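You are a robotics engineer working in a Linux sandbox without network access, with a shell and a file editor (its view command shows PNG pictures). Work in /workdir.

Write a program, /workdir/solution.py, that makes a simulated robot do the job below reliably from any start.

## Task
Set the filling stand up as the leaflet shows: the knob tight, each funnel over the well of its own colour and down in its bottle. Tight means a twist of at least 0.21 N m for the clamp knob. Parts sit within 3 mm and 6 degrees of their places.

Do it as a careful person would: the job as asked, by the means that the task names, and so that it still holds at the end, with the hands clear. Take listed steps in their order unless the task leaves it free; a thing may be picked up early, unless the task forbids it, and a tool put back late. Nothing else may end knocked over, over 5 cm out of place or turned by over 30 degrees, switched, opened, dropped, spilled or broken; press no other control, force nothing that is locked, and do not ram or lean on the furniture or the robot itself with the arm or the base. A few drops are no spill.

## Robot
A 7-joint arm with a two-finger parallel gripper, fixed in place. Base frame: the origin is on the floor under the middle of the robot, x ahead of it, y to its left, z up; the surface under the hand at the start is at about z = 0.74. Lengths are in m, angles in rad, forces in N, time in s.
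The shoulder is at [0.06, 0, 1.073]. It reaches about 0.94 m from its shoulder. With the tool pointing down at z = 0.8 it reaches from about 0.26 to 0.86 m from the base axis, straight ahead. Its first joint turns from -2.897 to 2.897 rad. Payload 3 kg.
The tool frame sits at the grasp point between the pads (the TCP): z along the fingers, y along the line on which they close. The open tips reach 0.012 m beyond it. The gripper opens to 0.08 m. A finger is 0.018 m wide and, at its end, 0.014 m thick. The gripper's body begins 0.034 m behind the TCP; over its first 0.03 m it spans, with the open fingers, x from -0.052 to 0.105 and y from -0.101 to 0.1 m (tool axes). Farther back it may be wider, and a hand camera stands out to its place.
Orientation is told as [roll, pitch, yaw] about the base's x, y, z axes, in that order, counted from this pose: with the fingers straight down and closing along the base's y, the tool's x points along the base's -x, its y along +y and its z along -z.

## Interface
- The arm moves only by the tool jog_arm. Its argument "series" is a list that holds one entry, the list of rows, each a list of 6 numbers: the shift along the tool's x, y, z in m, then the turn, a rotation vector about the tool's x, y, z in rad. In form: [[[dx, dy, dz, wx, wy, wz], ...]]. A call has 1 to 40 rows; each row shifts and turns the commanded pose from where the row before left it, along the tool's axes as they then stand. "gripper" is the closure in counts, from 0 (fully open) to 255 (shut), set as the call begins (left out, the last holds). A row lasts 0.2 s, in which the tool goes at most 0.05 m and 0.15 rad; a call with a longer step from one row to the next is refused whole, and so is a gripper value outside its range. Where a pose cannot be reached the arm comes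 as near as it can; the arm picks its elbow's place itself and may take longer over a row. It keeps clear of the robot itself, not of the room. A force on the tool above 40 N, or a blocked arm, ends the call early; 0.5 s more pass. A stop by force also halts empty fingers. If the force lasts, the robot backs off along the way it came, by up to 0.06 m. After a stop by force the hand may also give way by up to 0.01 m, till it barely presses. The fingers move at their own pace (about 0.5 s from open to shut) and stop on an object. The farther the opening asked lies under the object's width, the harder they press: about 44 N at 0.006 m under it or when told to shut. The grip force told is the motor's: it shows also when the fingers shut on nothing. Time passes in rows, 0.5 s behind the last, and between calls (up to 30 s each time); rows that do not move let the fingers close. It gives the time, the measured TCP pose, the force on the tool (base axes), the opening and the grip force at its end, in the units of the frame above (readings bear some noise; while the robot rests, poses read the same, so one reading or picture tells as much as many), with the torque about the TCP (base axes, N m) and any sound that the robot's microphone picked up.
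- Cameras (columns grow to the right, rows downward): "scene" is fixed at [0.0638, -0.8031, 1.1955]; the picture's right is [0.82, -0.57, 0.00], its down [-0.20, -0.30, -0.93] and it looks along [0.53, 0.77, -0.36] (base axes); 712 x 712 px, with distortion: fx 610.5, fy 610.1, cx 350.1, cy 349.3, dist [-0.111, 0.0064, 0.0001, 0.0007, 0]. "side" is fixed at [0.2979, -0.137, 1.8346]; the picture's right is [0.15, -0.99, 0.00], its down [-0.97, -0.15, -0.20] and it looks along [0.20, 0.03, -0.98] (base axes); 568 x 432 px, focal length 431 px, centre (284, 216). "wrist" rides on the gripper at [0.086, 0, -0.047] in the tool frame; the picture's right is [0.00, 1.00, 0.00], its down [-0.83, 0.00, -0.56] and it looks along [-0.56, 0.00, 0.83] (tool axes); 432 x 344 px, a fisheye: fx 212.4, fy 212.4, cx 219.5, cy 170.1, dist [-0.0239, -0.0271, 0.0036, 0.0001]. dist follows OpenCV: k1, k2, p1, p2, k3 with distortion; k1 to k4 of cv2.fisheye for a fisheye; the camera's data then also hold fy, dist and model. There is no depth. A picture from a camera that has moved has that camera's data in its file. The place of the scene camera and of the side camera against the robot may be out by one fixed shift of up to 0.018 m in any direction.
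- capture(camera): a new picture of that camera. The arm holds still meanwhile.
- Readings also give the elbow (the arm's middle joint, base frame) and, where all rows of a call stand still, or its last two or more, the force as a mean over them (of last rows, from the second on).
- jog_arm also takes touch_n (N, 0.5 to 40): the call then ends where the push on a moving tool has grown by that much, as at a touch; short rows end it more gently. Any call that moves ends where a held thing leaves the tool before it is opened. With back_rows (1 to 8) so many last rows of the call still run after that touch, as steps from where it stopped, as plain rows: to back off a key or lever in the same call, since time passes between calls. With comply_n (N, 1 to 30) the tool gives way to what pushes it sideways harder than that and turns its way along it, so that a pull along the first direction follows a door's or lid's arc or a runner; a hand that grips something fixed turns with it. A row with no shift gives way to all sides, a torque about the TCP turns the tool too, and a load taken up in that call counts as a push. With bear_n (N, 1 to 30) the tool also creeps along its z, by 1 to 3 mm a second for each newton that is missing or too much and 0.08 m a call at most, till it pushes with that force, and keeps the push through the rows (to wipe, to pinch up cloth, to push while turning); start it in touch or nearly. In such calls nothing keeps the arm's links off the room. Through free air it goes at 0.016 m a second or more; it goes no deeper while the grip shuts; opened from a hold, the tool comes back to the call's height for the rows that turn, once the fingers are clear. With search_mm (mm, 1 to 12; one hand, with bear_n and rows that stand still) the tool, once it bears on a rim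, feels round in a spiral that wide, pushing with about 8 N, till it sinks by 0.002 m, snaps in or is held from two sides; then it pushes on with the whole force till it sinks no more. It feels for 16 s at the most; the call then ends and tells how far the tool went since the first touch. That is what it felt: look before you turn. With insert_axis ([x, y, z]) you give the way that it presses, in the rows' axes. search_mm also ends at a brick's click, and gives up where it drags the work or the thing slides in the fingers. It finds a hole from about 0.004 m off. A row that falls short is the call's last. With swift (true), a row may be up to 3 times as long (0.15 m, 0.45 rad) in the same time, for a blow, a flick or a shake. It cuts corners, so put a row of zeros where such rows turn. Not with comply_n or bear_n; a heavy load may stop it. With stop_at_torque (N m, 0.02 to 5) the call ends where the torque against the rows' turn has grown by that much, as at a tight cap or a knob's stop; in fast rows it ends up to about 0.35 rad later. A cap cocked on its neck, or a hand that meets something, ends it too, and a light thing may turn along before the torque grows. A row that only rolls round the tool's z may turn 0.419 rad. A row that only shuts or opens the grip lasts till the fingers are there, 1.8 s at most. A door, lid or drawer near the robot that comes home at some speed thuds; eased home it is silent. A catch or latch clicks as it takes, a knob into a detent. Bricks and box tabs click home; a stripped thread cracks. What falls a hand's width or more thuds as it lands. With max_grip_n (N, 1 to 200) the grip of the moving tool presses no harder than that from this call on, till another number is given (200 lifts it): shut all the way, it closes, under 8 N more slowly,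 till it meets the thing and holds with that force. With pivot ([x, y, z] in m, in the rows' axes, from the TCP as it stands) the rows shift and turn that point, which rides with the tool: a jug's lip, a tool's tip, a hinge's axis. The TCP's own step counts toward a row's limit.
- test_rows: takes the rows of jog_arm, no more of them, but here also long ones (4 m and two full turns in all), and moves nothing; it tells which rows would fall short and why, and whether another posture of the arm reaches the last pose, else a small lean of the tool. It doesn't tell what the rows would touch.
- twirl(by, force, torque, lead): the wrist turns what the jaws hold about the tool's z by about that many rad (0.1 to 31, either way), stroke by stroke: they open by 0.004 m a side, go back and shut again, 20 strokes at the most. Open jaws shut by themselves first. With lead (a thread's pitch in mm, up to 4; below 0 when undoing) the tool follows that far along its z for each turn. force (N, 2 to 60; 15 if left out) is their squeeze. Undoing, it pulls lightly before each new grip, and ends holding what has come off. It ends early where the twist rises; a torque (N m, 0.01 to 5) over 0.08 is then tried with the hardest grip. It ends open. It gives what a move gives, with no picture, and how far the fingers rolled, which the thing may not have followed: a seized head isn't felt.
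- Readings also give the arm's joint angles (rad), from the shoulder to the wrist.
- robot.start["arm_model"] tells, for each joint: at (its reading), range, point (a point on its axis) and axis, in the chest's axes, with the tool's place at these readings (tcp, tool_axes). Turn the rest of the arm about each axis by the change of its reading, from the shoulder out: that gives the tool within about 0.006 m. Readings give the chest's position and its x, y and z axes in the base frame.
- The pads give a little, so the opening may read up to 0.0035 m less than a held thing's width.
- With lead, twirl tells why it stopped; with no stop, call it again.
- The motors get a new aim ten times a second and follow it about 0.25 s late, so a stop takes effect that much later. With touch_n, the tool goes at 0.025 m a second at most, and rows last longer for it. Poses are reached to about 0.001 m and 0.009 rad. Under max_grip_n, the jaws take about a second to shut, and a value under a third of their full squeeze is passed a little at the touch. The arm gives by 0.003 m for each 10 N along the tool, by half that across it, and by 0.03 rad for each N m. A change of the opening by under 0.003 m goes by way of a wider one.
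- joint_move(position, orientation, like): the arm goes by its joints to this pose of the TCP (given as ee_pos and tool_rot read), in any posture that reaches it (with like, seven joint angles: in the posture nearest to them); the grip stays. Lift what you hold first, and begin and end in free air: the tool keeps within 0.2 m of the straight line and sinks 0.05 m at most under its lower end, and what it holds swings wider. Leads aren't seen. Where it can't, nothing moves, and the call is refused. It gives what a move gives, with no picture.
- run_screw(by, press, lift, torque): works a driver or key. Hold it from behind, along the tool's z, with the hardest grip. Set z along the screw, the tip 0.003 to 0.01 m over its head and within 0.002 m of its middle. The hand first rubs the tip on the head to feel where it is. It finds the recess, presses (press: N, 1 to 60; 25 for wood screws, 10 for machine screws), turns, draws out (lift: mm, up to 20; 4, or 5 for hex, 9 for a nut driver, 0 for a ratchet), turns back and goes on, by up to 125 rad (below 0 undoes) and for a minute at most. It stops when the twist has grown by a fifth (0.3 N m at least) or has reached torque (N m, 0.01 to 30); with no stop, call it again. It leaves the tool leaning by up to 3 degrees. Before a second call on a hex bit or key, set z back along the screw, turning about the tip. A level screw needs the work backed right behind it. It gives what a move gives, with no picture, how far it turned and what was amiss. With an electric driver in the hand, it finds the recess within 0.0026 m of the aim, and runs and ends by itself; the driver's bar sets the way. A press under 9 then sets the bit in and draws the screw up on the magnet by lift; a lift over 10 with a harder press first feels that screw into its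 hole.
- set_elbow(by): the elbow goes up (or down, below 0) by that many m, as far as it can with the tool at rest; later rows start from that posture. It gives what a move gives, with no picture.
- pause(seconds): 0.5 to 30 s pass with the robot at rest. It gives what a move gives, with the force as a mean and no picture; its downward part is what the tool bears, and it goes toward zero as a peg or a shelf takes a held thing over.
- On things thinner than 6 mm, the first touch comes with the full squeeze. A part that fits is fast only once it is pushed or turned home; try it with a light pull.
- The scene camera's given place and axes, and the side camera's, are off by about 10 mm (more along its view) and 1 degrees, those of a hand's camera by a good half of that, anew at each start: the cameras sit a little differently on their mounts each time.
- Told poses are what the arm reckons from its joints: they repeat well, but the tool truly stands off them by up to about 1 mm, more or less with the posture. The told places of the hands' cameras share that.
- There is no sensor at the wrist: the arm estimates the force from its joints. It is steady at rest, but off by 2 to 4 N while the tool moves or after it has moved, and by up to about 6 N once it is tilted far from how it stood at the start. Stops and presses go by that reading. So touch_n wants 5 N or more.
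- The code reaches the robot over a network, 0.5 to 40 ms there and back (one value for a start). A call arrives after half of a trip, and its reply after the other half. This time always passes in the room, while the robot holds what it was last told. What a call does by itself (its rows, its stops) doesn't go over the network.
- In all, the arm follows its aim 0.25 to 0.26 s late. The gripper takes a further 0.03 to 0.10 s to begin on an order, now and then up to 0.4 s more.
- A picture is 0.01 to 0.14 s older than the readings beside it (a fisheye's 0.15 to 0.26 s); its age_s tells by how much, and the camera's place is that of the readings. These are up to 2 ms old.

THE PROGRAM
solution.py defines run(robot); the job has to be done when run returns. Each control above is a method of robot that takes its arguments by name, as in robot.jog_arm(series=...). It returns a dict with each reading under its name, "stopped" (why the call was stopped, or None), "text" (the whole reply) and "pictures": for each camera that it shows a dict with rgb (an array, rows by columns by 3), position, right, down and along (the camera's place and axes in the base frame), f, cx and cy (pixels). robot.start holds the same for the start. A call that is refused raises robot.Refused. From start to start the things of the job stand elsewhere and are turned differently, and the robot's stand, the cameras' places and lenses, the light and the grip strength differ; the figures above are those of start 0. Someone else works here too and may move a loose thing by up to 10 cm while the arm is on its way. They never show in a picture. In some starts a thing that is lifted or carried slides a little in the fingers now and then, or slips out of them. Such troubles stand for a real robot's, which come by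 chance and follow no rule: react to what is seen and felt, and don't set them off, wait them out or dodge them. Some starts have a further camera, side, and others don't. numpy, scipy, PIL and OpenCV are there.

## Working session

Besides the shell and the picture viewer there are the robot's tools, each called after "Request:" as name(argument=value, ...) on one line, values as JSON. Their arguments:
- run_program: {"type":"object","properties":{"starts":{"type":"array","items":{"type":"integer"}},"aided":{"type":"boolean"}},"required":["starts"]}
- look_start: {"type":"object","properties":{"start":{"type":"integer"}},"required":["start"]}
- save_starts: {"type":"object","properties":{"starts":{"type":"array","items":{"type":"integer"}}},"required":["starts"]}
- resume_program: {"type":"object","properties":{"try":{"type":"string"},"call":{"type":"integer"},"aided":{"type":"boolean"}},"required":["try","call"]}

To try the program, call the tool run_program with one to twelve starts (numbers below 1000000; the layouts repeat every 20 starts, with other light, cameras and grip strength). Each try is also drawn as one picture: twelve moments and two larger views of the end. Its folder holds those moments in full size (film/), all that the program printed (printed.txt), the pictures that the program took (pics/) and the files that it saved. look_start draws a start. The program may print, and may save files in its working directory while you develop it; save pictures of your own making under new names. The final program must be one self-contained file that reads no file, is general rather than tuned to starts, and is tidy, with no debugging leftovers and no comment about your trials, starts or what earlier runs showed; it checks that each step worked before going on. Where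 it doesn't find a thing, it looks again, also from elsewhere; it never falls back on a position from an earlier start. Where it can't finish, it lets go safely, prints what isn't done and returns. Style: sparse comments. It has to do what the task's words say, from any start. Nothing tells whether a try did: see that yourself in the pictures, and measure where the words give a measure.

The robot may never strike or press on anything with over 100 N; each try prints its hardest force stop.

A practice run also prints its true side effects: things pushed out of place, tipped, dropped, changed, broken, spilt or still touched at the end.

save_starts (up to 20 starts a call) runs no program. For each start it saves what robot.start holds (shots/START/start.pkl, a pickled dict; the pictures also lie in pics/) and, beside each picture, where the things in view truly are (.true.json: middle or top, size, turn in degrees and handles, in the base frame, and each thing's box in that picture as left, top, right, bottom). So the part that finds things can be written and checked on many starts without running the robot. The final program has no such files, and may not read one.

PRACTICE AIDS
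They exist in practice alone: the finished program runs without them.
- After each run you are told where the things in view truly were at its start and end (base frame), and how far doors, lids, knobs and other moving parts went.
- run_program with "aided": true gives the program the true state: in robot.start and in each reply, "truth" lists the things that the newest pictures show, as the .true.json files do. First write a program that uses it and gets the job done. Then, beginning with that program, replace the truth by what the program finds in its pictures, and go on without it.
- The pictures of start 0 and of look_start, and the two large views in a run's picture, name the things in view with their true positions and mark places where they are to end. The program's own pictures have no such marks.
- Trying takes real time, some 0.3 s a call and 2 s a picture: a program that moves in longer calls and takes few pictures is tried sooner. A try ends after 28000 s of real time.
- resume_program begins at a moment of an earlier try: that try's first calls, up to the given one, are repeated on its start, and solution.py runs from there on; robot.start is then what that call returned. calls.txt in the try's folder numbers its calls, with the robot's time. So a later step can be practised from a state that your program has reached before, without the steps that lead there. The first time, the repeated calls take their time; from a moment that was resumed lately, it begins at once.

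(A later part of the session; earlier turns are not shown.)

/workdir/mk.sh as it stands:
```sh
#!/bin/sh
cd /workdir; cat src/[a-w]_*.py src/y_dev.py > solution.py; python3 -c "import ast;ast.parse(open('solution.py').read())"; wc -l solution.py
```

```bash
cd /workdir; cat src/j_plan.py src/k_arm.py
```

```text
def grasps_across(width, lo, hi, leans, floor=-99, ceiling=999, balance=None, slide=0, final=True):
    """Many grasps across the stretch from lo to hi of a part's axis (mm, degrees); the pads keep
    between floor and ceiling. Gives their tool poses in the part's frame, widths, flaws and `final`."""
    rng, n = np.random.default_rng(0), 16000
    plain = np.meshgrid(np.arange(-135, 136, 15), np.arange(0, 360, 15), np.linspace(lo - 5, hi + 5, 11), [0], [0])
    wild = (rng.uniform(-150, 150, n), rng.uniform(0, 360, n), rng.uniform(lo - 9, hi + 9, n),
            rng.uniform(-8, 8, n), rng.uniform(-slide, slide, n))
    lean, turn, h, x, along = (np.r_[a.ravel(), b] for a, b in zip(plain, wild))
    c, s = np.cos(np.radians(lean)), np.sin(np.radians(lean))
    t = np.linspace(lo, hi, hi - lo + 1)[:, None] - h
    u, w = x * c + t * s, x * s - t * c
    overlap = ((np.abs(u) <= 6) & (w >= -6) & (w <= 9)).sum(0)
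    below, above = np.where(c > 0, 12, -9) * c + 9 * np.abs(s), np.where(c > 0, 9, -12) * c + 9 * np.abs(s)
    k = (overlap > 3) & (h - below > floor) & (h + above < ceiling) & (np.abs(lean) >= leans[0]) & (np.abs(lean) <= leans[1])
    flaw = np.maximum(1 - overlap / 10, 0) + 0.04 * np.abs(x) + 0.008 * np.abs(along)
    flaw += 0.003 * np.abs(h - (lo + hi) / 2) if balance is None else 0.015 * np.abs(h - balance)
    tools = frame(rot_z(np.radians(np.round(turn / 180) * 180 if slide else turn))) @ \
        frame(rot(np.outer(np.radians(lean), [0, 1, 0])) @ TOOL_DOWN, np.c_[x + along, 0 * x, h] / 1000)
    return tools[k], np.full(k.sum(), width / 1000), flaw[k], np.full(k.sum(), final)


GRASPS = {name: [np.concatenate(column) for column in zip(*bands)] for name, bands in {
    "bottle": [grasps_across(26, 129, 154, (0, 100), floor=128),
               grasps_across(49, 6, 106, (40, 140), balance=70, final=False)],
    "bridge": [grasps_across(52, 0, 10, (0, 50), slide=50)],
    "knob": [grasps_across(31, 6, 18, (0, 110), floor=0), grasps_across(31, 6, 18, (110, 150), final=False)],
    "funnel": [grasps_across(58, 54, 80, (0, 150)),
               grasps_across(11, 2, 28, (40, 150), ceiling=30, balance=55, final=False)],
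    "cup": [grasps_across(54.6, 21, 33, (0, 150), floor=21.5),
            grasps_across(49.6, 6, 19, (110, 150), ceiling=18.5, final=False)]}.items()}
RESTS = {"bottle": (0, SIDE), "bridge": (0,), "knob": (0,), "funnel": (1.27,), "cup": (0, 1.35)}


def lean_cost(tools):
    lean = np.arccos(np.clip(-tools[..., 2, 2], -1, 1))
    return np.where(lean < 1.7, 0.3 * lean + 0.4 * lean ** 2, np.inf)


def squared(part, pose, heading):
    """The same pose of a turned part, with its x axis in the upright plane through its axis."""
    if part.name == "bridge":
        return pose
    axis = pose[:3, 2]
    y = unit(np.cross(axis, rot_z(heading)[:, 0] if abs(axis[2]) > 0.999 else UP))
    return frame(np.c_[np.cross(y, axis), y, axis], pose[:3, 3])


def novel(stance, tried, angle, height):
    """Notes the stance's grasp among those tried, unless one of them is alike in lean and in height."""
    G = stance.grasp
    mark = np.array([np.arctan2(G[2, 0], -G[2, 2]) / angle, G[2, 3] / height])
    if any(norm(mark - m) < 1 for m in tried):
        return False
    tried.append(mark)
    return True


class Stance:
    """The tool at a part that lies at `pose`, the shifts by which it leaves, and the posture at their end."""

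    def __init__(self, cost, pose, tool, way, q, width, opening):
        self.cost, self.pose, self.tool, self.way, self.q = cost, pose, tool, way, q
        self.width, self.opening, self.grasp, self.entered = width, opening, inv(pose) @ tool, False


class Goal:
    """Where a part is to go: down into a seat from `rise` over it, or just onto the table."""

    def __init__(self, pose, rise=None, fixture=()):
        self.pose, self.rise, self.fixture = pose, rise, fixture


class Planner:
    def __init__(self, kin, scene):
        self.kin, self.scene = kin, scene
        p, a = kin.point, kin.axis
        wrist = np.array([(0, -0.005), (0, 0.04), (0, 0.08), (-0.06, 0.08), (-0.11, 0.06), (-0.16, 0.025)])
        self.links = [(3, np.array([p[3], p[4] - 0.34 * a[4], p[4] - 0.27 * a[4], p[4] - 0.2 * a[4]]), 0.065),
                      (4, p[4] + wrist @ a[4:6], 0.054),
                      (5, kin.tool[:3, 3] - np.outer([0.2, 0.24], kin.tool[:3, 2]), 0.05)]

    def heading(self, P):
        return np.arctan2(P[..., 1] - self.kin.shoulder[1], P[..., 0] - self.kin.shoulder[0])

    def postures(self, tools, swivel=0.0):
        q = np.tile([0, 0.3, 0, 1.9, 0, 0.9, 0.0], (len(tools), 1))
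        q[:, 0], q[:, 2] = self.heading(tools[:, :3, 3] - 0.2 * tools[:, :3, 2]) - 0.6 * swivel, swivel
        R = np.swapaxes(self.kin.fk(q)[:, :3, :3], 1, 2) @ tools[:, :3, :3]
        middle = (self.kin.lo[6] + self.kin.hi[6]) / 2
        q[:, 6] = middle + wrap(np.arctan2(R[:, 1, 0] - R[:, 0, 1], R[:, 0, 0] + R[:, 1, 1]) - middle)
        return self.kin.ik(tools, q, margin=0.1)

    @staticmethod
    def stretch(elbow):
        return np.where(elbow > 0.58, 2 * np.maximum(1.15 - elbow, 0) ** 2, np.inf)

    def least_stretch(self, tools):
        """The stretch of the arm for these tool poses at best, from the lengths of its links alone."""
        d = tools[:, :3, 3] - 0.207 * tools[:, :3, 2] - self.kin.shoulder
        axial = (d * tools[:, :3, 2]).sum(1)
        far = np.hypot(axial, np.sqrt(np.maximum((d * d).sum(1) - axial ** 2, 0)) - 0.088)
        return self.stretch(0.467 + 2 * np.arccos(np.minimum(far / 0.7194, 1)))

    def strain(self, q):
        room = np.minimum(q - self.kin.lo, self.kin.hi - q)
        return 6 * (np.maximum(0.4 - room, 0) ** 2).sum(-1) + self.stretch(q[..., 3])

    def link_gap(self, q, skip=()):
        chain = self.kin.chain(q)
        P = np.concatenate([apply(chain[k], points) for k, points, _ in self.links], -2)
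        radii = np.concatenate([np.full(len(points), r) for _, points, r in self.links])
        return self.scene.clearance(P, radii, skip)

    def gap(self, q, load, skip=()):
        return np.minimum(self.link_gap(q, skip), self.scene.gap(self.kin.fk(q), load, skip))

    def hand_gap(self, part, pose, tools, openings):
        """The hand's room towards the part itself, and towards everything else."""
        hand = hand_balls(openings)
        P = apply(tools, hand[..., :3])
        return (part.at(pose).sdf(P) - hand[..., 3]).min(-1), self.scene.clearance(P, hand[..., 3], [part], 0.015)

    def openings(self, part, pose, tools, widths):
        """How far the fingers can open at each tool pose, and a price for tight quarters."""
        cost, opening = np.full(len(tools), np.inf), np.zeros(len(tools))
        k = np.flatnonzero(self.scene.gap(tools, PALM[PALM[:, 3] > 0.013], [part], 0.002) > 0.0015)
        for spare, price in ((0.009, 0.5), (0.014, 0.2), (0.022, 0)):
            k = k[np.minimum(*self.hand_gap(part, pose, tools[k], widths[k] + spare)) > 0.0015]
            room, raised = (self.hand_gap(part, pose, shifted(tools[k], z * UP), widths[k] + spare)[1] for z in (0, 0.012))
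            tight = price + 1.6 * (1 - raised / 0.015) ** 2 + 150 * np.maximum(0.004 - room, 0)
            opening[k] = np.where(tight < cost[k], widths[k] + spare, opening[k])
            cost[k] = np.minimum(cost[k], tight)
        k = np.flatnonzero(cost < np.inf)
        cost[k[self.hand_gap(part, pose, tools[k], widths[k])[0] < -0.0012]] = np.inf
        return cost, opening

    def stances(self, part, goal, tools, widths, prior):
        """The usable ones of the tool poses at the part, were it at the goal, with the cheapest first."""
        cost, opening = self.openings(part, goal.pose, tools, widths)
        cost += prior
        k = np.argsort(cost)[:np.isfinite(cost).sum()]
        k = np.r_[k[:30], k[30::len(k) // 30 + 1]]
        back = unit(UP - tools[:, :3, 2] + 1e-6)
        ways = np.stack([0 * back + 0.02 * UP, 0.02 * UP + 0.08 * back if goal.rise is None else 0 * back + goal.rise * UP], 1)
        stops = [0 * back] + [ways[:, 0] + s * (ways[:, 1] - ways[:, 0]) for s in np.linspace(0, 1, 6)]
        load, skip = part_balls(part.shape, goal.pose), [part, *goal.fixture]
        sunk = min(0.002, self.scene.gap(np.eye(4), load, skip) - 0.001)
        for shifts in stops[1:]:
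            k = k[np.minimum(*self.hand_gap(part, goal.pose, shifted(tools[k], shifts[k]), opening[k])) > 0.0015]
            k = k[self.scene.gap(frame(None, shifts[k]), load, skip, 0.01) > sunk]
        found = []
        for swivels in ((0,), (-1.3, -0.7, 0.7, 1.3)):
            i, swivel = np.repeat(k, len(swivels)), np.tile(swivels, len(k))
            q, ok = self.postures(tools[i], swivel)
            extra = np.zeros(len(i))
            for shifts in stops[::2]:
                i, q, extra, swivel = i[ok], q[ok], extra[ok], swivel[ok]
                q, ok = self.kin.ik(shifted(tools[i], shifts[i]), q, margin=0.08, steps=15)
                room = self.link_gap(q, [part])
                extra = np.maximum(extra, self.strain(q) + np.maximum(1 - room / 0.04, 0) + 0.3 * np.abs(swivel))
                ok &= (room > 0.01) & (extra < np.inf)
            found += [Stance(cost[j] + e, goal.pose, tools[j], ways[j], posture, widths[j], opening[j])
                      for j, posture, e in zip(i[ok], q[ok], extra[ok])]
            if not len(k) or any(s.cost < cost[k].min() + 0.5 for s in found):
                break
        return sorted(found, key=lambda s: s.cost)

    def placing(self, part, goal, grasp, width):
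        """The stances for bringing the part to the goal in this grasp, turned any way that makes no odds."""
        turns = frame(rot_z(np.radians(np.arange(0, 360, 180 if part.name == "bridge" else 10))))
        tools = squared(part, goal.pose, self.heading(goal.pose[:3, 3])) @ turns @ grasp
        tools = tools[np.isfinite(lean_cost(tools) + self.least_stretch(tools))]
        return self.stances(part, goal, tools, np.full(len(tools), width), lean_cost(tools))

    def picks(self, part, pose, final, effort):
        """Yields a least cost and stances for taking the part up, batch by batch, the likeliest first."""
        grasps, widths, flaws, finals = GRASPS[part.name]
        tools = squared(part, pose, self.heading(pose[:3, 3])) @ grasps
        prior = flaws + lean_cost(tools)
        rank = prior + self.least_stretch(tools) + (np.where(finals, lean_cost(grasps), np.inf) if final else 0)
        rank[apply(tools, hand_balls(0.03)[::7, :3])[..., 2].min(1) < self.scene.level + 0.002] = np.inf
        for k in np.split(np.argsort(rank)[:np.isfinite(rank).sum()], [120, 500, 1400, 3000, 5500, 9000])[:effort]:
            if len(k):
                yield rank[k[0]], self.stances(part, Goal(pose), tools[k], widths[k], prior[k])

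    def transfer(self, part, pose, goals, effort=7):
        """The cheapest way to one of the goals: (cost, stance for the pick, goal)."""
        best, tried = (np.inf, None, None), []
        for least, stances in self.picks(part, pose, True, effort):
            for pick in stances:
                if pick.cost + 0.15 < best[0] and len(tried) < 4 * effort and novel(pick, tried, 0.2, 0.004):
                    for goal in goals:
                        place = self.placing(part, goal, pick.grasp, pick.width)
                        if place and pick.cost + place[0].cost < best[0]:
                            best = (pick.cost + place[0].cost, pick, goal)
            if best[0] < least + 0.7:
                break
        return best

    def free_spots(self, part, count):
        """Roomy places on the table within easy reach."""
        P = spread_over(self.scene.table, 0.02, 0.11)
        room = np.min([b.sdf(P + 0.01 * UP) - 0.06 * (b.name == "stand") for b in self.scene.bodies if b is not part], 0)
        far = norm(P[:, :2] - self.kin.shoulder[:2])
        score, spots = np.minimum(room, 0.15) - 0.4 * np.abs(far - 0.55) - 0.04 * norm(P - part.middle), []
        for k in np.argsort(-score):
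            if room[k] > part.shape.reach and len(spots) < count and all(norm(P[k] - s) > 0.1 for s in spots):
                spots.append(P[k])
        return spots

    def rests(self, part):
        """Goals on free table, in the ways in which the part can lie, and in empty holders."""
        rests = []
        for tilt in (SIDE, SIDE + 0.25) if part.pose[2, 2] < -0.5 else RESTS[part.name]:
            yaws = np.radians(np.arange(0, 360 if tilt else 180 if part.name == "bridge" else 1, 45))
            rests += [Goal(shifted(resting(part.shape, tilt, self.heading(p) + yaw), p + 0.002 * UP))
                      for p in self.free_spots(part, 2) for yaw in yaws]
        for board in self.scene.named("tube board") if part.name == "funnel" else ():
            for holder in board.shape.parts[1:]:
                pose = shifted(board.pose @ holder.pose, 0.01 * UP)
                if all(norm(f.pose[:2, 3] - pose[:2, 3]) > 0.05 for f in self.scene.named("funnel")):
                    rests.append(Goal(pose, 0.09, [board]))
        return rests

    def rest_for(self, part, grasp, width):
        """The handiest place to put the part down as it is held."""
        tilt = np.arccos(np.clip(part.pose[2, 2], -1, 1))
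        makeshifts = [Goal(shifted(resting(part.shape, tilt, self.heading(p) + yaw), p + 0.002 * UP))
                      for p in self.free_spots(part, 3) for yaw in (0, SIDE, np.pi, -SIDE)]
        for rests in (self.rests(part), makeshifts):
            costs = [min([s.cost for s in self.placing(part, rest, grasp, width)] + [np.inf]) for rest in rests]
            if min(costs + [np.inf]) < np.inf:
                return rests[np.argmin(costs)]
        raise Lost(f"there is no place for the {part.name}")

    def staging(self, part, goals):
        """The cheapest way to a free place on the table from which one of the goals can be reached."""
        best, tried, onward, rests = (np.inf, None, None), [], {}, self.rests(part)
        for least, stances in self.picks(part, part.pose, False, 7):
            for pick in stances:
                if pick.cost + 1.5 > best[0] or not novel(pick, tried, 0.25, 0.02):
                    continue
                ways = [(s.cost, rest) for rest in rests for s in self.placing(part, rest, pick.grasp, pick.width)[:1]]
                for cost, rest in sorted(ways, key=lambda w: w[0])[:6]:
                    if rest not in onward and pick.cost + cost + 0.5 < best[0]:
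                        changed = abs(rest.pose[2, 2] - part.pose[2, 2]) > 0.5
                        onward[rest] = min(self.transfer(part, rest.pose, goals, 2)[0], 8 - 2 * changed)
                    if pick.cost + cost + onward.get(rest, np.inf) < best[0]:
                        best = (pick.cost + cost + onward[rest], pick, rest)
            if best[0] < least + 2.5:
                break
        return best

    def route(self, start, goal, load, skip=()):
        """Postures to go by; the room kept around the arm widens away from both ends."""
        ends = np.array([start, goal])
        tips, gaps = self.kin.fk(ends), np.minimum(self.gap(ends, load, skip), 0.02) - 0.003
        inward = -rot_z(self.heading(tips[:, :3, 3]))[:, :, 0]
        raised = [ends] + [self.kin.ik(shifted(tips, h * UP + r * inward), ends, 0.1)[0]
                           for h, r in ((0.07, 0), (0.14, 0), (0.15, 0.06), (0.26, 0.12))]
        routes = [[start] + [a[0]] * (a is not ends) + [b[1]] * (b is not ends) + [goal] for a in raised for b in raised]
        vias = np.random.default_rng(0).normal(ends.mean(0) - [0, 0.6, 0, 0, 0, 0, 0], 0.4, (40, 7))
        detours = [[start, raised[i % 5][0], np.clip(via, self.kin.lo + 0.2, self.kin.hi - 0.2), raised[i % 5][1], goal]
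                   for i, via in enumerate(vias)]
        known = {}

        def clear(a, b, slope, most):
            key = a.tobytes() + b.tobytes()
            if key not in known:
                q = np.linspace(a, b, int(norm((b - a) * [1, 1, 0.7, 0.7, 0.4, 0.4, 0.2]) / 0.025) + 2)
                known[key] = self.gap(q, load, skip), norm(self.kin.fk(q)[:, None, :3, 3] - tips[:, :3, 3])
            room, away = known[key]
            return (room >= np.minimum((gaps + slope * away).min(1), most)).all()

        def cost(way):
            """Short ways are best; what is carried had better stay low and over the table."""
            length = (norm(np.diff(way, axis=0)) + 0.1).sum() + 2 * sum(q[1] < -0.7 for q in way)
            if len(load) == len(HAND):
                return length
            P = apply(inv(self.scene.table.pose), self.kin.fk(np.linspace(way[:-1], way[1:], 6))[..., :3, 3].reshape(-1, 3))
            return length + 10 * P[:, 2].max() + 20 * max(0.12 + (np.abs(P[:, :2]) - self.scene.table.shape.hi[:2]).max(), 0)

        first = (routes, 0.35, 0.07) if len(load) == len(HAND) else (routes, 0.22, 0.045)
        for options, slope, most in (first, (routes, 0.1, 0.03), (routes + detours, 0.05, 0.02), (routes + detours, 0.02, 0.008)):
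            for way in sorted(options, key=cost):
                if all(clear(a, b, slope, most) for a, b in zip(way, way[1:])):
                    return way[1:]
        return None

    def outlooks(self, body, distance, count, camera, q, load, skip=(), taken=()):
        """Postures from which the camera sees the body well, from different sides."""
        angles = np.stack(np.meshgrid([0, -0.35], np.radians(np.arange(0, 360, 30)), [0, 0.3], [1, 1.3]), -1).reshape(-1, 4)
        R = rot_z(self.heading(body.middle)) @ rot(np.outer(angles[:, 0], [0, 1, 0])) @ rot_z(angles[:, 1]) @ \
            rot(np.outer(angles[:, 2], [0, 1, 0])) @ TOOL_DOWN
        along = R @ camera[:3, 2]
        eyes = body.middle - distance * angles[:, 3:] * along
        tools = frame(R, eyes - R @ camera[:3, 3])
        postures, ok = self.postures(tools)
        cost = np.where(ok & (self.gap(postures, load, skip) > 0.03), self.strain(postures), np.inf)
        cost += 2 * (angles[:, 3] - 1) + 3 * np.maximum(along[:, 2] + 0.75, 0)
        P, others = apply(body.pose, body.shape.skin(body.shape.reach / 2.5)), self.scene.near(body, 0.1)
        for k in np.flatnonzero(cost < np.inf):
            hidden = [b.hides(eyes[k], P, -0.001) for b in others if b not in skip and not b.shape.clear]
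            cost[k] += 2 * np.any(hidden, 0).mean() if hidden else 0
        chosen, taken = [], list(taken)
        for _ in range(count):
            alike = sum(2.5 * np.exp(-(norm(along - d) / 0.55) ** 2) for d in taken)
            total = cost + alike + 0.15 * norm(postures - (chosen[-1] if chosen else q))
            k = np.argmin(total)
            if total[k] < np.inf:
                chosen.append(postures[k])
                taken.append(along[k])
        return chosen


class Mishap(Exception):
    """A step went wrong in a way that another try may mend."""


class Refusal(Mishap):
    """The robot wouldn't run a call."""


class Lost(Exception):
    """The job can't be finished."""


class Arm:
    STILL = [0.0] * 6

    def __init__(self, robot):
        self.robot, self.state, self.kin, self.mount = robot, robot.start, Kinematics(robot.start), np.eye(4)
        self.told_camera = inv(self.pose) @ View(robot.start["pictures"]["wrist"]).told
        self.span = None

    @property
    def pose(self):
        return frame(Rotation.from_euler("xyz", self.state["tool_rot"]).as_matrix() @ TOOL_DOWN, self.state["ee_pos"])

    @property
    def q(self):
        return np.array(self.state["joint angles"])

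    @property
    def opening(self):
        return self.state["gripper_width"]

    def do(self, control, **args):
        """Runs one control and tells why it was stopped, if it was; watches over the grip meanwhile."""
        try:
            self.state = getattr(self.robot, control)(**args)
        except self.robot.Refused as why:
            raise Refusal(f"{control} was refused: {why}") from why
        stopped = self.state["stopped"]
        if self.span and (self.opening < self.span - 0.0045 or "left the tool" in str(stopped)):
            self.span = None
            self.do("pause", seconds=1)
            self.span = self.opening
            raise Mishap("the part has slipped")
        return stopped

    def jog(self, rows, **args):
        return self.do("jog_arm", series=[rows], **args)

    def slide(self, *goals, step=0.02, **args):
        """Goes straight from goal to goal; true if it got to the last unhindered."""
        poses = [self.pose]
        for goal in goals:
            far, turn = gap(poses[-1], goal)
            poses += list(blend(poses[-1], goal, np.linspace(0, 1, int(max(far / step, turn / 0.08)) + 2)[1:]))
        steps = inv(np.array(poses[:-1])) @ poses[1:]
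        rows = np.c_[steps[:, :3, 3], rotvec(steps[:, :3, :3])].tolist()
        return not any(self.jog(rows[i:i + 40], **args) for i in range(0, len(rows), 40))

    def swing(self, goal):
        """Goes by the joints, in legs short enough to stay on the straight way between the postures."""
        start = self.q
        legs = int(np.max(np.abs(goal - start) / [0.7, 0.6, 0.7, 0.7, 1.0, 1.0, 2.0])) + 1
        for q in np.linspace(start, goal, legs + 1)[1:]:
            T = self.kin.fk(q)
            angles = Rotation.from_matrix(T[:3, :3] @ TOOL_DOWN).as_euler("xyz")
            try:
                self.do("joint_move", position=T[:3, 3].tolist(), orientation=angles.tolist(), like=q.tolist())
            except Refusal:
                self.slide(*self.kin.fk(np.linspace(self.q, q, 6)[1:]))
            if self.state["stopped"]:
                raise Mishap(f"a move was stopped ({self.state['stopped']})")

    def open(self, opening=0.08):
        self.span = None
        self.jog([self.STILL], gripper=int(255 * max(0.0, 1 - opening / 0.08)))

    def shut(self):
        """Closes gently till the pads touch, and only then squeezes."""
        before = np.inf
        while self.opening < before - 0.001:
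            before = self.opening
            self.jog([self.STILL], gripper=255, max_grip_n=6)
        self.jog([self.STILL], gripper=255, max_grip_n=34)
        self.span = self.opening

    def hand(self):
        return Body("hand", hand_shape(self.opening), self.pose)

    def look(self):
        self.do("pause", seconds=0.5)
        return Picture(self.robot.capture(camera="wrist")["pictures"]["wrist"], self.mount, self.hand())
```

```bash
cd /workdir; cat src/l_look.py
```

```text
WANTED = {"stand": 1, "tube board": 1, "bridge": 1, "ring board": 1, "funnel": 2, "cup": 2, "knob": 1, "bottle": 2}
# Survey views: bearing from the workplace, reach, height, pitch and yaw of the hand.
SWEEPS = ([(a, 0.48, 1.10, 0.25, 0) for a in (-0.76, -0.38, 0, 0.38, 0.76)] +
          [(a, 0.69, 1.07, 0.2, 0) for a in (0.7, 0.35, 0, -0.35, -0.7)] +
          [(a, 0.66, 1.08, 0, 1.7) for a in (-0.6, -0.05)] + [(a, 0.66, 1.08, 0, -1.7) for a in (0.6, 0.05)],
          [(a, 0.73, 1.07, 0.15, 1.1) for a in (-1, -0.55, -0.1, 0.35)] +
          [(a, 0.73, 1.07, 0.15, -1.1) for a in (1, 0.55, 0.1, -0.35)] +
          [(a, 0.5, 1.07, 0.1, -2.2) for a in (-0.8, -0.25, 0.25, 0.8)])


def merged(base, riders):
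    """The body together with the opaque ones of the riders."""
    pieces = list(base.shape.parts)
    for body in riders:
        for piece in map(copy.copy, () if body.shape.clear else body.shape.parts):
            piece.pose = inv(base.pose) @ body.pose @ piece.pose
            pieces.append(piece)
    return Body(base.name, Shape(*pieces), base.pose)


def on_table(body):
    return body.at(shifted(body.pose, UP * (TABLE_LEVEL - body.pose[2, 3])))


def centred(part, grip):
    """The part's pose in the tool's frame, once the pads have squared it up between them."""
    nearest = np.array([0, 0, np.clip(inv(grip)[2, 3], 0, part.shape.hi[2])])
    pivot = apply(grip, nearest[None])[0]
    a = grip[:3, 1] if part.name == "bridge" else grip[:3, 2]
    b = np.array([0, np.sign(a[1]), 0]) if part.name == "bridge" else unit(a * [1, 0, 1])
    return nudge(grip, pivot, np.r_[0, -pivot[1], 0, rotvec(turn_between(a, b))])


def slid(part, canvases, proof):
    """The held part's pose in the tool's frame, if each picture favours another than the supposed one by `proof`."""
    part, y = Body(part.name, HELD_BOTTLE if part.shape.clear else part.shape, part.pose), np.array([0, 1.0, 0])
    ways = np.vstack([freedom((0.001, 0.0002, 0.001)), 0.012 * np.r_[np.cross(y, part.middle), y]])
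    kept = search(part, canvases, 0.4 * ways, tries=80, rounds=2)
    fits = [fit(part, canvases, wide * ways, tries=300, rounds=5) for wide in (1.5, 5)]
    if max(b.score for b in fits) < KINDS[part.name].sure + 0.1:
        swung = [part.at(frame(rot(a * y)) @ part.pose) for a in (-0.8, -0.6, -0.4, -0.2, 0.2, 0.4, 0.6, 0.8)]
        fits += [fit(b, canvases, 5 * ways, tries=300, rounds=5) for b in swung]
    body = max(fits, key=lambda b: b.score - 5 * min(norm(b.middle - part.middle), 0.016))
    gain = min(support(body, [v]) - support(kept, [v]) for v in canvases)
    note("held", part.name, support(kept, canvases), body.score, gain, (body.middle - part.middle) * 1000, gap(body.pose, part.pose))
    return centred(part, body.pose) if gain > proof + 0.03 * part.shape.clear and body.score > KINDS[part.name].sure else None


class Lookout:
    """Knows where things are, and moves the camera to keep that knowledge fresh."""

    def __init__(self, robot):
        self.arm, self.scene, self.planner, self.stand = Arm(robot), None, None, None
        self.held, self.grip, self.felt, self.fitted = None, None, None, []
        scene = View(robot.start["pictures"]["scene"])
        aim = scene.on_level(scene.c, TABLE_LEVEL + 0.11) - self.arm.kin.shoulder
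        self.bearing = np.arctan2(aim[1], aim[0])

    def load(self):
        hand = hand_balls(self.arm.opening)
        return hand if self.held is None else np.vstack([hand, part_balls(self.held.shape, self.grip)])

    def travel(self, q):
        route = self.planner.route(self.arm.q, q, self.load(), [self.held])
        if route is None:
            raise Mishap("no free way")
        for posture in route:
            self.arm.swing(posture)

    def look(self):
        view = self.arm.look()
        if self.held is not None:
            self.held.pose = self.arm.pose @ self.grip
            view.hand = merged(view.hand, [self.held])
        return view

    def others(self, body, distance=np.inf):
        return [b for b in self.scene.near(body, distance) if b is not self.held]

    def sweep(self, stations):
        views, planner = [], self.planner or Planner(self.arm.kin, None)
        for bearing, reach, height, pitch, yaw in stations:
            turn = rot_z(self.bearing + bearing)
            tool = frame(turn @ rot([0, pitch, 0]) @ rot_z(yaw) @ TOOL_DOWN,
                         self.arm.kin.shoulder * [1, 1, 0] + turn @ [reach, 0, height])
            q, ok = planner.postures(tool[None])
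            if ok[0] and (self.planner is None or self.planner.gap(q, self.load(), [self.held])[0] > 0.02):
                (self.arm.swing if self.planner is None else self.travel)(q[0])
                views.append(self.look())
        return views

    def survey(self):
        self.arm.slide(shifted(self.arm.pose, UP * max(0.01, 1.1 - self.arm.pose[2, 3])), gripper=0)
        views = []
        for stations in SWEEPS:
            views += self.sweep(stations)
            if self.scene is None:
                self.furnish(views)
            if self.stand is None and self.scene is not None and self.gather(views, ["stand"]):
                self.stand = self.scene.named("stand")[0]
                self.tune([(on_table(self.stand), views)])
            if self.stand is not None and self.gather(views, WANTED):
                break
        if self.stand is None:
            raise Mishap("the stand wasn't found")
        note("survey", *self.scene.bodies[2:])
        before, close = on_table(self.stand), self.locate_stand()
        self.tune([(before, views), (on_table(self.stand), close)])

    def furnish(self, views):
        """Calibrates the camera, and sets the scene up with the leaflet and the table."""
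        self.arm.mount, cloud = calibrate(views)
        for v in views:
            v.remount(self.arm.mount)
        leaflet = find_leaflet(cloud)
        if leaflet is not None:
            leaflet = fit(leaflet, views, freedom((0.015, 0.002, 0), (0, 0, 0.005), leaflet.pose[:3, :3]))
            table = find_table(Finder(views, [leaflet]).canvases, leaflet)
            self.scene = Scene(table, self.arm.kin.shoulder)
            self.scene.bodies += [leaflet, Body("prop", PROP, leaflet.pose)]
            self.planner = Planner(self.arm.kin, self.scene)

    def tune(self, sightings):
        self.arm.mount = trim(self.arm.mount, sightings)
        self.stand.pose = sightings[-1][0].pose
        note("mount", self.arm.mount[:3, 3] * 1000, self.stand)

    def gather(self, views, names):
        """Adds the things of these kinds that the scene still lacks; true if then none is missing."""
        finder = Finder(views, self.others(self.scene.table), self.scene.table)
        for name in names:
            lacking = WANTED[name] - len(self.scene.named(name))
            if lacking:
                self.scene.bodies += finder.find(name, spread_over(self.scene.table, 0.094, 0.1), lacking)
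        return all(len(self.scene.named(name)) == WANTED[name] for name in names)

    def inspect(self, body, distance, count):
        camera = self.arm.told_camera @ self.arm.mount
        views = []
        for q in self.planner.outlooks(body, distance, count, camera, self.arm.q, self.load(), [self.held]):
            self.travel(q)
            views.append(self.look())
        return views

    def move(self, body, pose):
        for rider in self.fitted if body is self.stand else ():
            rider.pose = pose @ np.linalg.solve(body.pose, rider.pose)
        body.pose = pose

    def find_again(self, body, views, distance):
        """Finds a thing that is no longer at its place, within that distance of it."""
        centres = spread_over(self.scene.table, 0.094, 0.08)
        centres = centres[norm(centres[:, :2] - body.middle[:2]) < distance]
        known = [b for b in self.others(body) if body is not self.stand or b not in self.fitted]
        finder = Finder(views, known, self.scene.table)
        found = [b for b in finder.find(body.name, centres, 1 + bool(body.tint)) if b.tint * body.tint >= 0]
        note("find again", body.name, distance, *found)
        if found:
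            self.move(body, found[0].pose)
        return bool(found)

    def hunt(self, body):
        """Yields each time that the thing may be where the scene has it, searching ever wider in between."""
        if body.score:
            yield
            below = body.at(frame(None, np.r_[body.middle[:2], TABLE_LEVEL] - body.shape.middle * [1, 1, 0]))
            if self.find_again(body, self.inspect(below, 0.33, 4), 0.22):
                yield
        views = []
        for stations in SWEEPS:
            views += self.sweep(stations)
            if self.find_again(body, views, np.inf):
                yield

    def recheck(self, target, views):
        """Follows up the things around the target that these views should show, but don't."""
        for body in self.others(target, 0.2):
            if body.name in KINDS and body not in self.fitted and not (body is self.stand and self.fit_stand(views, 0.002)):
                near, others = facing(views, body.middle, 3), self.others(body, 0.15)
                if near and shown(body, near, others) > 0.6:
                    score = refine(body, near, leeway(body, 0.002, 0.02), others, (2.5, 1.5, 1.0)).score
                    note("recheck", body.name, score) if score < KINDS[body.name].least else None
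                    if score < 0.55 * KINDS[body.name].least:
                        self.find_again(body, views, 0.18)

    def confirm(self, part, views):
        """Fits the part in close views; false if it isn't there."""
        best = Finder(views, table=self.scene.table).pin(part, self.others(part, 0.12))
        note("confirm", best, gap(best.pose, part.pose))
        felt = part is self.felt and norm(best.middle - part.middle) < 0.008
        if best.score < KINDS[part.name].sure * (0.4 if felt else 1) or best.tint * part.tint < 0:
            return False
        part.pose, part.score = best.pose, best.score
        return True

    def locate(self, part):
        """Pins the part down in close views, and gives those."""
        for _ in self.hunt(part):
            views = self.inspect(part, 0.19 + 0.3 * part.shape.reach, 3)
            if views:
                self.recheck(part, views)
                if self.confirm(part, views):
                    return views
        raise Lost(f"the {part.name} wasn't found")

    def fit_stand(self, views, shift):
        """Fits the stand in the views; false if they don't show it at its place."""
        others = [b for b in self.others(self.stand, 0.1) if b not in self.fitted]
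        body = merged(self.stand, self.fitted)
        if shown(self.stand, views, others + self.fitted) < 0.2:
            return False
        body = fit(body, views, freedom((shift, shift, 0.0003), (0, 0, 6 * shift)), others, tries=160, rounds=3)
        note("stand", body, gap(body.pose, self.stand.pose))
        if body.score > KINDS["stand"].least:
            self.move(self.stand, body.pose)
        return body.score > KINDS["stand"].least

    def locate_stand(self):
        for _ in self.hunt(self.stand):
            views = self.inspect(self.stand, 0.28, 3)
            if self.fit_stand(views, 0.003):
                return views
        raise Lost("the stand wasn't found")

    def in_hand(self, view):
        """The picture in the tool's frame, without the edges of the things behind the held part."""
        canvas = view.fresh(self.arm.hand())
        for body in self.others(self.held, 0.25):
            canvas.wipe(body, [self.held])
        canvas.pose = self.arm.told_camera @ self.arm.mount
        canvas.eye, canvas.hand = canvas.pose[:3, 3], canvas.hand.at(np.eye(4))
        return canvas

    def fit_held(self, view, proof):
        """Follows a part that has slid or swung between the pads, if a second picture bears that out."""
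        arm, canvases = self.arm, [self.in_hand(view)]
        if slid(self.held.at(self.grip), canvases, proof) is None:
            return
        tool = arm.pose
        arm.slide(shifted(tool, 0.025 * UP), touch_n=9)
        canvases.append(self.in_hand(self.look()))
        arm.slide(tool, touch_n=9)
        grip = slid(self.held.at(self.grip), canvases, proof)
        if grip is not None:
            # Glass doesn't show how far it has slid along its axis; that is left to touch.
            along = (inv(grip) - inv(self.grip))[2, 3] * self.held.shape.clear
            self.grip = grip @ frame(None, along * UP)
        self.held.pose = arm.pose @ self.grip
```

```bash
cd /workdir; cat src/m_job.py src/y_dev.py
```

```text
# For each part: its foot's height over the stand's once it is set in, and how far above that it can first catch.
SEATS = {"bottle": (PLATE, 0.018), "bridge": (0.187, 0.024), "knob": (0.2047, 0.0065),
         "funnel": (0.143, 0.0545), "cup": (0.2052, 0.021)}
KNOB_HOME, PITCH, TIGHT = 0.197, 1.0, 0.3


class Job(Lookout):
    def __init__(self, robot):
        super().__init__(robot)
        self.stance, self.shied, self.done = None, None, []

    def withdraw(self):
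        """Leaves the place of the last pick or release the way that the hand came."""
        if self.stance is not None and self.stance.entered:
            risen, self.stance.entered = self.arm.pose[2, 3] - self.stance.tool[2, 3], False
            stops = [shifted(self.stance.tool, s) for s in self.stance.way if s[2] > risen]
            if stops and not self.arm.slide(*stops, step=0.005, touch_n=20):
                raise Mishap("the hand caught on something on its way out")

    def approach(self, part, stance, views):
        """Brings the open fingers round the part, correcting by sight on the way."""
        arm, others, (lift, away) = self.arm, self.others(part, 0.12), stance.way
        self.travel(stance.q)
        arm.open(stance.opening)
        self.stance, stance.entered = stance, True
        ways = leeway(part, 0.001, 0.01 * (part.pose[2, 2] < 0.9999 or part.name == "bridge"))
        for shifts in ([lift + 0.25 * (away - lift)], [lift, 0 * lift]):
            views = views[-3:] + [self.look()]
            canvases = [v.fresh() for v in views]
            body = refine(part, canvases, ways, others, (1.5, 1.0, 0.8))
            newest = support(body, canvases[-1:], others)
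            note("approach", body, newest, shown(body, canvases[-1:], others), gap(body.pose, part.pose))
            if newest < 0.4 * body.score and (self.shied is None or norm(self.shied - part.middle) > 0.005):
                self.shied = part.middle
                raise Mishap(f"the {part.name} seems to have moved")
            part.pose, stance.tool = body.pose, body.pose @ stance.grasp
            if not arm.slide(*(shifted(stance.tool, s) for s in shifts), step=0.005, touch_n=9):
                raise Mishap(f"the hand met something on its way to the {part.name}")

    def pick(self, part, stance, views):
        arm = self.arm
        self.approach(part, stance, views)
        note("at grasp", (arm.pose[:3, 3] - stance.tool[:3, 3]) * 1000, gap(arm.pose, stance.tool))
        arm.shut()
        note("width", arm.opening)
        if not -0.007 < arm.opening - stance.width < 0.003:
            raise Mishap(f"the fingers missed the {part.name}")
        grip = centred(part, inv(arm.pose) @ part.pose)
        if not arm.slide(shifted(stance.tool, stance.way[0]), step=0.004, touch_n=12):
            raise Mishap(f"the {part.name} didn't come up")
        self.held, self.grip, self.felt = part, grip, None
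        self.withdraw()

    def hover(self, goal):
        """Carries the part to above the goal, and sees how it then sits in the fingers."""
        stances = self.planner.placing(self.held, goal, inv(self.grip), self.stance.width)
        if not stances and np.less(gap(inv(self.grip), self.stance.grasp), (0.005, 0.1)).all():
            stances = self.planner.placing(self.held, goal, self.stance.grasp, self.stance.width)
        if not stances:
            raise Mishap(f"the {self.held.name} can't be placed as it is held")
        self.stance = min(stances, key=lambda s: s.cost + 0.03 * norm(s.q - self.arm.q))
        self.travel(self.stance.q)
        self.stance.entered = True
        return self.look_held()

    def look_held(self, proof=0.05):
        view = self.look()
        self.fit_held(view, proof)
        return view

    def aim(self, pose):
        """Sets the stance's tool pose so that the part, as it is now held, gets to the pose."""
        now = self.stance.tool @ self.grip
        turn = turn_between(now[:3, 2], pose[:3, 2]) @ now[:3, :3]
        if self.held.name == "bridge":
            turn = max((pose[:3, :3] @ rot_z(a) for a in (0, np.pi)), key=lambda R: np.trace(R.T @ turn))
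        self.stance.tool = frame(turn, pose[:3, 3]) @ inv(self.grip)
        return self.stance.tool

    def let_go(self):
        self.stance.tool = self.arm.pose
        self.held.pose, self.held = self.arm.pose @ self.grip, None
        self.arm.open(self.stance.opening)
        self.withdraw()

    def put_down(self, goal):
        self.hover(goal)
        tool = self.aim(self.stance.pose)
        self.arm.slide(shifted(tool, self.stance.way[0]), touch_n=9)
        self.arm.slide(shifted(tool, -0.02 * UP), step=0.0015, touch_n=6)
        note("put down", self.held.at(self.arm.pose @ self.grip), self.arm.state["stopped"])
        self.let_go()

    def goal(self, part, seat):
        return Goal(self.stand.pose @ seat, SEATS[part.name][1] + 0.045, [self.stand, *self.fitted])

    def insert(self, part, seat):
        arm, entry = self.arm, SEATS[part.name][1]
        goal = self.goal(part, seat)
        if not self.fit_stand([self.hover(goal)], 0.002):
            self.stance.entered = False
            self.locate_stand()
            self.hover(self.goal(part, seat))

        def short():
            return arm.pose[2, 3] - self.stance.tool[2, 3]

        for proof, width in ((0.05, 4), (-0.03, 5), (0.02, 8)):
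            arm.slide(shifted(self.aim(self.stand.pose @ seat), (entry + 0.014) * UP), step=0.005, touch_n=9)
            self.fit_stand([self.look_held(proof)], 0.001)
            tool = self.aim(self.stand.pose @ seat)
            arm.slide(shifted(tool, (entry + 0.01) * UP), step=0.002, touch_n=9)
            note("over", part.at(arm.pose @ self.grip), (arm.pose[:3, 3] - tool[:3, 3]) * 1000)
            touched = not arm.slide(shifted(tool, -0.012 * UP), step=0.002, touch_n=7)
            note("down", short(), arm.state["wrist_force"], arm.state["stopped"])
            slack = 0.011 if part.name == "bottle" else 0.003
            for _ in range(2):
                if touched and slack < short() < (0.015 if part.name == "funnel" else entry + 0.01):
                    arm.jog([arm.STILL] * 3, bear_n=8, search_mm=width, insert_axis=(-arm.pose[2, :3]).tolist())
                    note("search", short(), arm.state["stopped"])
            if touched and short() < slack:
                self.let_go()
                self.felt, part.pose = part, self.stand.pose @ seat
                return
        raise Mishap(f"the {part.name} doesn't go in")

    def carry(self, part, seats, views):
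        """Takes the part to one of the seats or, where that is out of the hand's range, to a better place."""
        goals = [self.goal(part, seat) for seat in seats]
        cost, stance, goal = self.planner.transfer(part, part.pose, goals)
        if cost > 3:
            cost, stance, goal = min((cost - 1, stance, goal), self.planner.staging(part, goals), key=lambda p: p[0])
        if stance is None:
            raise Lost(f"the {part.name} can't be grasped")
        note("plan", cost, goal.rise, np.degrees(np.arccos(-stance.tool[2, 2].clip(-1, 1))), stance.grasp[:3, 3] * 1000)
        self.pick(part, stance, views)
        self.look_held()
        if goal in goals:
            self.insert(part, seats[goals.index(goal)])
        else:
            self.put_down(goal)

    def recover(self):
        """Gets the hand clear, and empty."""
        part = self.held
        dropped = part is not None and self.arm.opening < 0.005
        if dropped:
            self.held = None
            part.pose = shifted(resting(part.shape, 0), np.r_[(self.arm.pose @ self.grip)[:2, 3], TABLE_LEVEL])
        if dropped or self.held is None and self.stance is not None and self.stance.entered:
            self.arm.open(self.stance.opening)
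        self.withdraw()
        if self.held is not None:
            self.put_down(self.planner.rest_for(part, inv(self.grip), self.stance.width))

    def sits(self, part, seat):
        off = inv(self.stand.pose @ seat) @ part.pose
        lowest = KNOB_HOME - seat[2, 3] if part.name == "knob" else 0
        slack = 0.008 if part.shape.clear else 0.003
        note("sits", part.name, off[:3, 3] * 1000, np.degrees(np.arccos(off[2, 2].clip(-1, 1)))) if norm(off[:3, 3]) < 0.04 else None
        return norm(off[:2, 3]) < 0.004 and lowest - slack - 0.001 < off[2, 3] < slack and off[2, 2] > np.cos(0.12 if lowest else 0.07)

    def install(self, part, seats):
        """Gets the part into one of the seats, sees that it is there, and tells which."""
        for _ in range(12):
            try:
                self.recover()
                views = self.locate(part)
                seat = next((s for s in seats if self.sits(part, s)), None)
                if seat is None:
                    self.carry(part, seats, views)
                    continue
                if part.name == "knob":
                    self.tighten(part)
                if part.shape.clear:
                    part.pose = shifted(part.pose, UP * ((self.stand.pose @ seat)[2, 3] - part.pose[2, 3]))
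                self.fitted.append(part)
                return seat
            except Mishap as why:
                print(f"Trying again: {why}")
        raise Lost(f"the {part.name} isn't in place")

    def wind(self):
        """Turns the knob on till the pads ride over its corners, and tells the twist that it bore."""
        arm, idle, twists, narrowest = self.arm, [], [0, 0], np.inf
        arm.open(0.05)
        for _ in range(6):
            arm.do("pause", seconds=0.5)
            idle.append(arm.state["torque"][2])
        arm.shut()
        while len(twists) < 28 and arm.opening < narrowest + 0.001 and np.mean(twists[-3:]) < 3 * TIGHT:
            narrowest = min(narrowest, arm.opening)
            arm.jog([[0, 0, 0, 0, 0, 0.08]])
            twists.append(arm.state["torque"][2] - np.mean(idle))
            note("wind", twists[-1], arm.opening, arm.q[6])
        arm.open(0.05)
        return np.convolve(twists, np.ones(3) / 3, "valid").max()

    def tighten(self, knob):
        arm = self.arm
        top = (self.stand.pose[:3, 3] + knob.pose[:3, 3]) / 2 * [1, 1, 0] + UP * (knob.pose[2, 3] + 0.015)
        tools = frame(rot_z(np.radians(np.arange(0, 360, 10))) @ TOOL_DOWN, top)
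        q, ok = self.planner.postures(shifted(tools, 0.05 * UP))
        k = np.argmin(np.where(ok, np.abs(q[:, 6] + 1.4), np.inf))
        self.travel(q[k])
        arm.open(0.05)
        self.stance = Stance(0, knob.pose, tools[k], [0.02 * UP, 0.06 * UP], q[k], 0.031, 0.05)
        self.stance.entered = True
        if not arm.slide(tools[k], step=0.005, touch_n=9):
            raise Mishap("the hand met something on its way to the knob")
        arm.slide(tools[k])
        for _ in range(4):
            stopped = arm.do("twirl", by=31, force=15, torque=0.3, lead=PITCH)
            note("twirl", stopped, arm.state.get("fingers rolled"), arm.pose[2, 3], arm.q[6])
            if stopped:
                break
        home = self.stand.pose[2, 3] + KNOB_HOME
        arm.slide(shifted(tools[k], UP * (home + 0.014 - top[2])))
        twist = self.wind()
        self.withdraw()
        knob.pose = shifted(knob.pose, UP * (home - knob.pose[2, 3]))
        self.locate(knob)
        if twist < TIGHT or knob.pose[2, 3] > home + 0.0025:
            raise Mishap("the knob isn't tight yet")

    def step(self, name):
        seats = [frame(None, (x, 0, SEATS[name][0])) for x in ((-WELL_X, WELL_X) if WANTED[name] == 2 else (0,))]
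        parts = sorted(self.scene.named(name), key=lambda b: round(b.pose[2, 2], 1))
        while len(parts) < len(seats):
            parts.append(Body(name, KINDS[name].shape, frame(None, -UP), 0.0, (name == "funnel") * (-parts[0].tint if parts else 1)))
            self.scene.bodies.append(parts[-1])
        free = list(seats)
        for part in parts:
            taken = self.install(part, [seats[int(part.tint > 0)]] if name == "funnel" else free)
            free = [s for s in free if s is not taken]

    def give_up(self):
        """Puts down what the hand holds, at worst straight below, and takes the hand away."""
        arm = self.arm
        with contextlib.suppress(Mishap, Lost):
            self.recover()
        with contextlib.suppress(Mishap):
            if self.held is not None:
                arm.slide(shifted(arm.pose, UP * (TABLE_LEVEL - arm.pose[2, 3])), step=0.005, touch_n=7)
                arm.open()
            arm.slide(shifted(arm.pose, 0.06 * UP), touch_n=9)

    def run(self):
        for _ in range(3):
            with contextlib.suppress(Mishap):
                self.survey()
                break
        if self.stand is None:
            raise Lost("the stand wasn't found")
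        for name in SEATS:
            self.step(name)
            self.done.append(name)


def run(robot):
    job = Job(robot)
    try:
        job.run()
    except (Mishap, Lost) as why:
        print(f"Stopped because {why}. Not done:", ", ".join(name for name in SEATS if name not in job.done))
        job.give_up()


import pickle, time, traceback, resource
LOG=[]; TRUTH={}; CUR=[]; NOTES=open('notes.txt','w')
def _fmt(x):
    if isinstance(x,Body):
        s='%s %.2f'%(x.name,x.score)
        T=[t for t in CUR+list(TRUTH.values()) if x.name.split()[-1] in t['name'].split()[-1]]
        tilt=np.degrees(np.arccos(np.clip(x.pose[2,2],-1,1)))
        mid=x.middle if x.name!='stand' else x.pose[:3,3]+0.1055*UP
        if T:
            t=min(T,key=lambda t:norm(np.array(t['centre'])-mid))
            s+=' err%s t%.1f/%d'%(np.round((mid-t['centre'])*1000,1).tolist(),tilt,t['tilt'])
            if x.name in('stand','bridge'): s+=' y%.1f'%wrap(np.degrees(np.arctan2(x.pose[1,0],x.pose[0,0]))-t['yaw'],180)
        else: s+=' at%s t%.1f'%(np.round(mid,3).tolist(),tilt)
        return s+';'
    if isinstance(x,(float,np.floating)): return '%.4g'%x
    if isinstance(x,tuple): return '(%.1fmm %.1fdeg)'%(x[0]*1000,np.degrees(x[1]))
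    if isinstance(x,np.ndarray): return str(np.round(x,2).tolist())
    return str(x)[:70]
def note(*a): print('%d'%len(LOG),*map(_fmt,a),file=NOTES,flush=True)
class Spy:
    def __init__(s,robot): s.robot=robot; s.start=robot.start; s.Refused=robot.Refused; s.see(robot.start)
    def see(s,r):
        if r.get('truth') and r.get('pictures'):
            CUR[:]=r['truth']
            for t in r['truth']:
                same=[k for k in TRUTH if k[0]==t['name'] and norm(np.array(TRUTH[k]['centre'])-t['centre'])<0.03]
                TRUTH[same[0] if same else (t['name'],len(TRUTH))]=t
    def __getattr__(s,name):
        def call(**kw):
            try: r=getattr(s.robot,name)(**kw)
            except s.Refused as e: LOG.append((name,kw,str(e))); raise
            s.see(r); k={a:b for a,b in r.items() if a!='pictures'}
            k['pictures']={c:dict(p,rgb=cv2.imencode('.png',np.asarray(p['rgb']))[1]) for c,p in (r.get('pictures') or {}).items()}
            LOG.append((name,kw,k))
            new=[a for a in r if a not in KEYS and not a.startswith(('joints allow','stopped in','taken'))]
            if new: note('KEYS',*[f'{a}={r[a]}' for a in new])
            return r
        return call
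KEYS={'t','ee_pos','tool_rot','wrist_force','torque','gripper_width','finger_force','joint angles','elbow','mean force','stopped','text','pictures','truth','chest position','chest axes','fingers rolled','strokes','stops so far'}
JOBS=[]; _init=Job.__init__
def _i(s,r): JOBS.append(s); _init(s,r)
Job.__init__=_i
_run=run; _print=print
def print(*a,**k):
    _print(*a,**k)
    if 'file' not in k: _print(len(LOG),'PRINT',*a,file=NOTES,flush=True)
def run(robot):
    try: _run(Spy(robot))
    except Exception: print(traceback.format_exc()[-900:])
    finally:
        print('cpu %.0f calls %d t %.0f'%(time.process_time(),len(LOG),max([l[2].get('t',0) for l in LOG if isinstance(l[2],dict)]+[0])))
        if type(robot).__name__!='R': pickle.dump(dict(start=robot.start,log=LOG,mount=JOBS[0].arm.mount),open('log.pkl','wb'))
```

```bash
cd /workdir; ./mk.sh; cp -r src bak/src_v6; cat nt.sh
```

```text
2059 solution.py
#!/bin/sh
# nt.sh run from to
awk -v a=${2:-0} -v b=${3:-99999} '$1>=a && $1<=b' runs/$1/notes.txt | grep -v "stand stand 0.[5-9]\|at grasp\|survey\|pool funnel\|mount\| width\|KEYS the tool" | sed 's/stopped in row \([0-9]*\): the force on the tool changed.*/touch \1/; s/err\[/[/g; s/, / /g' | cut -c1-${4:-150}
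```

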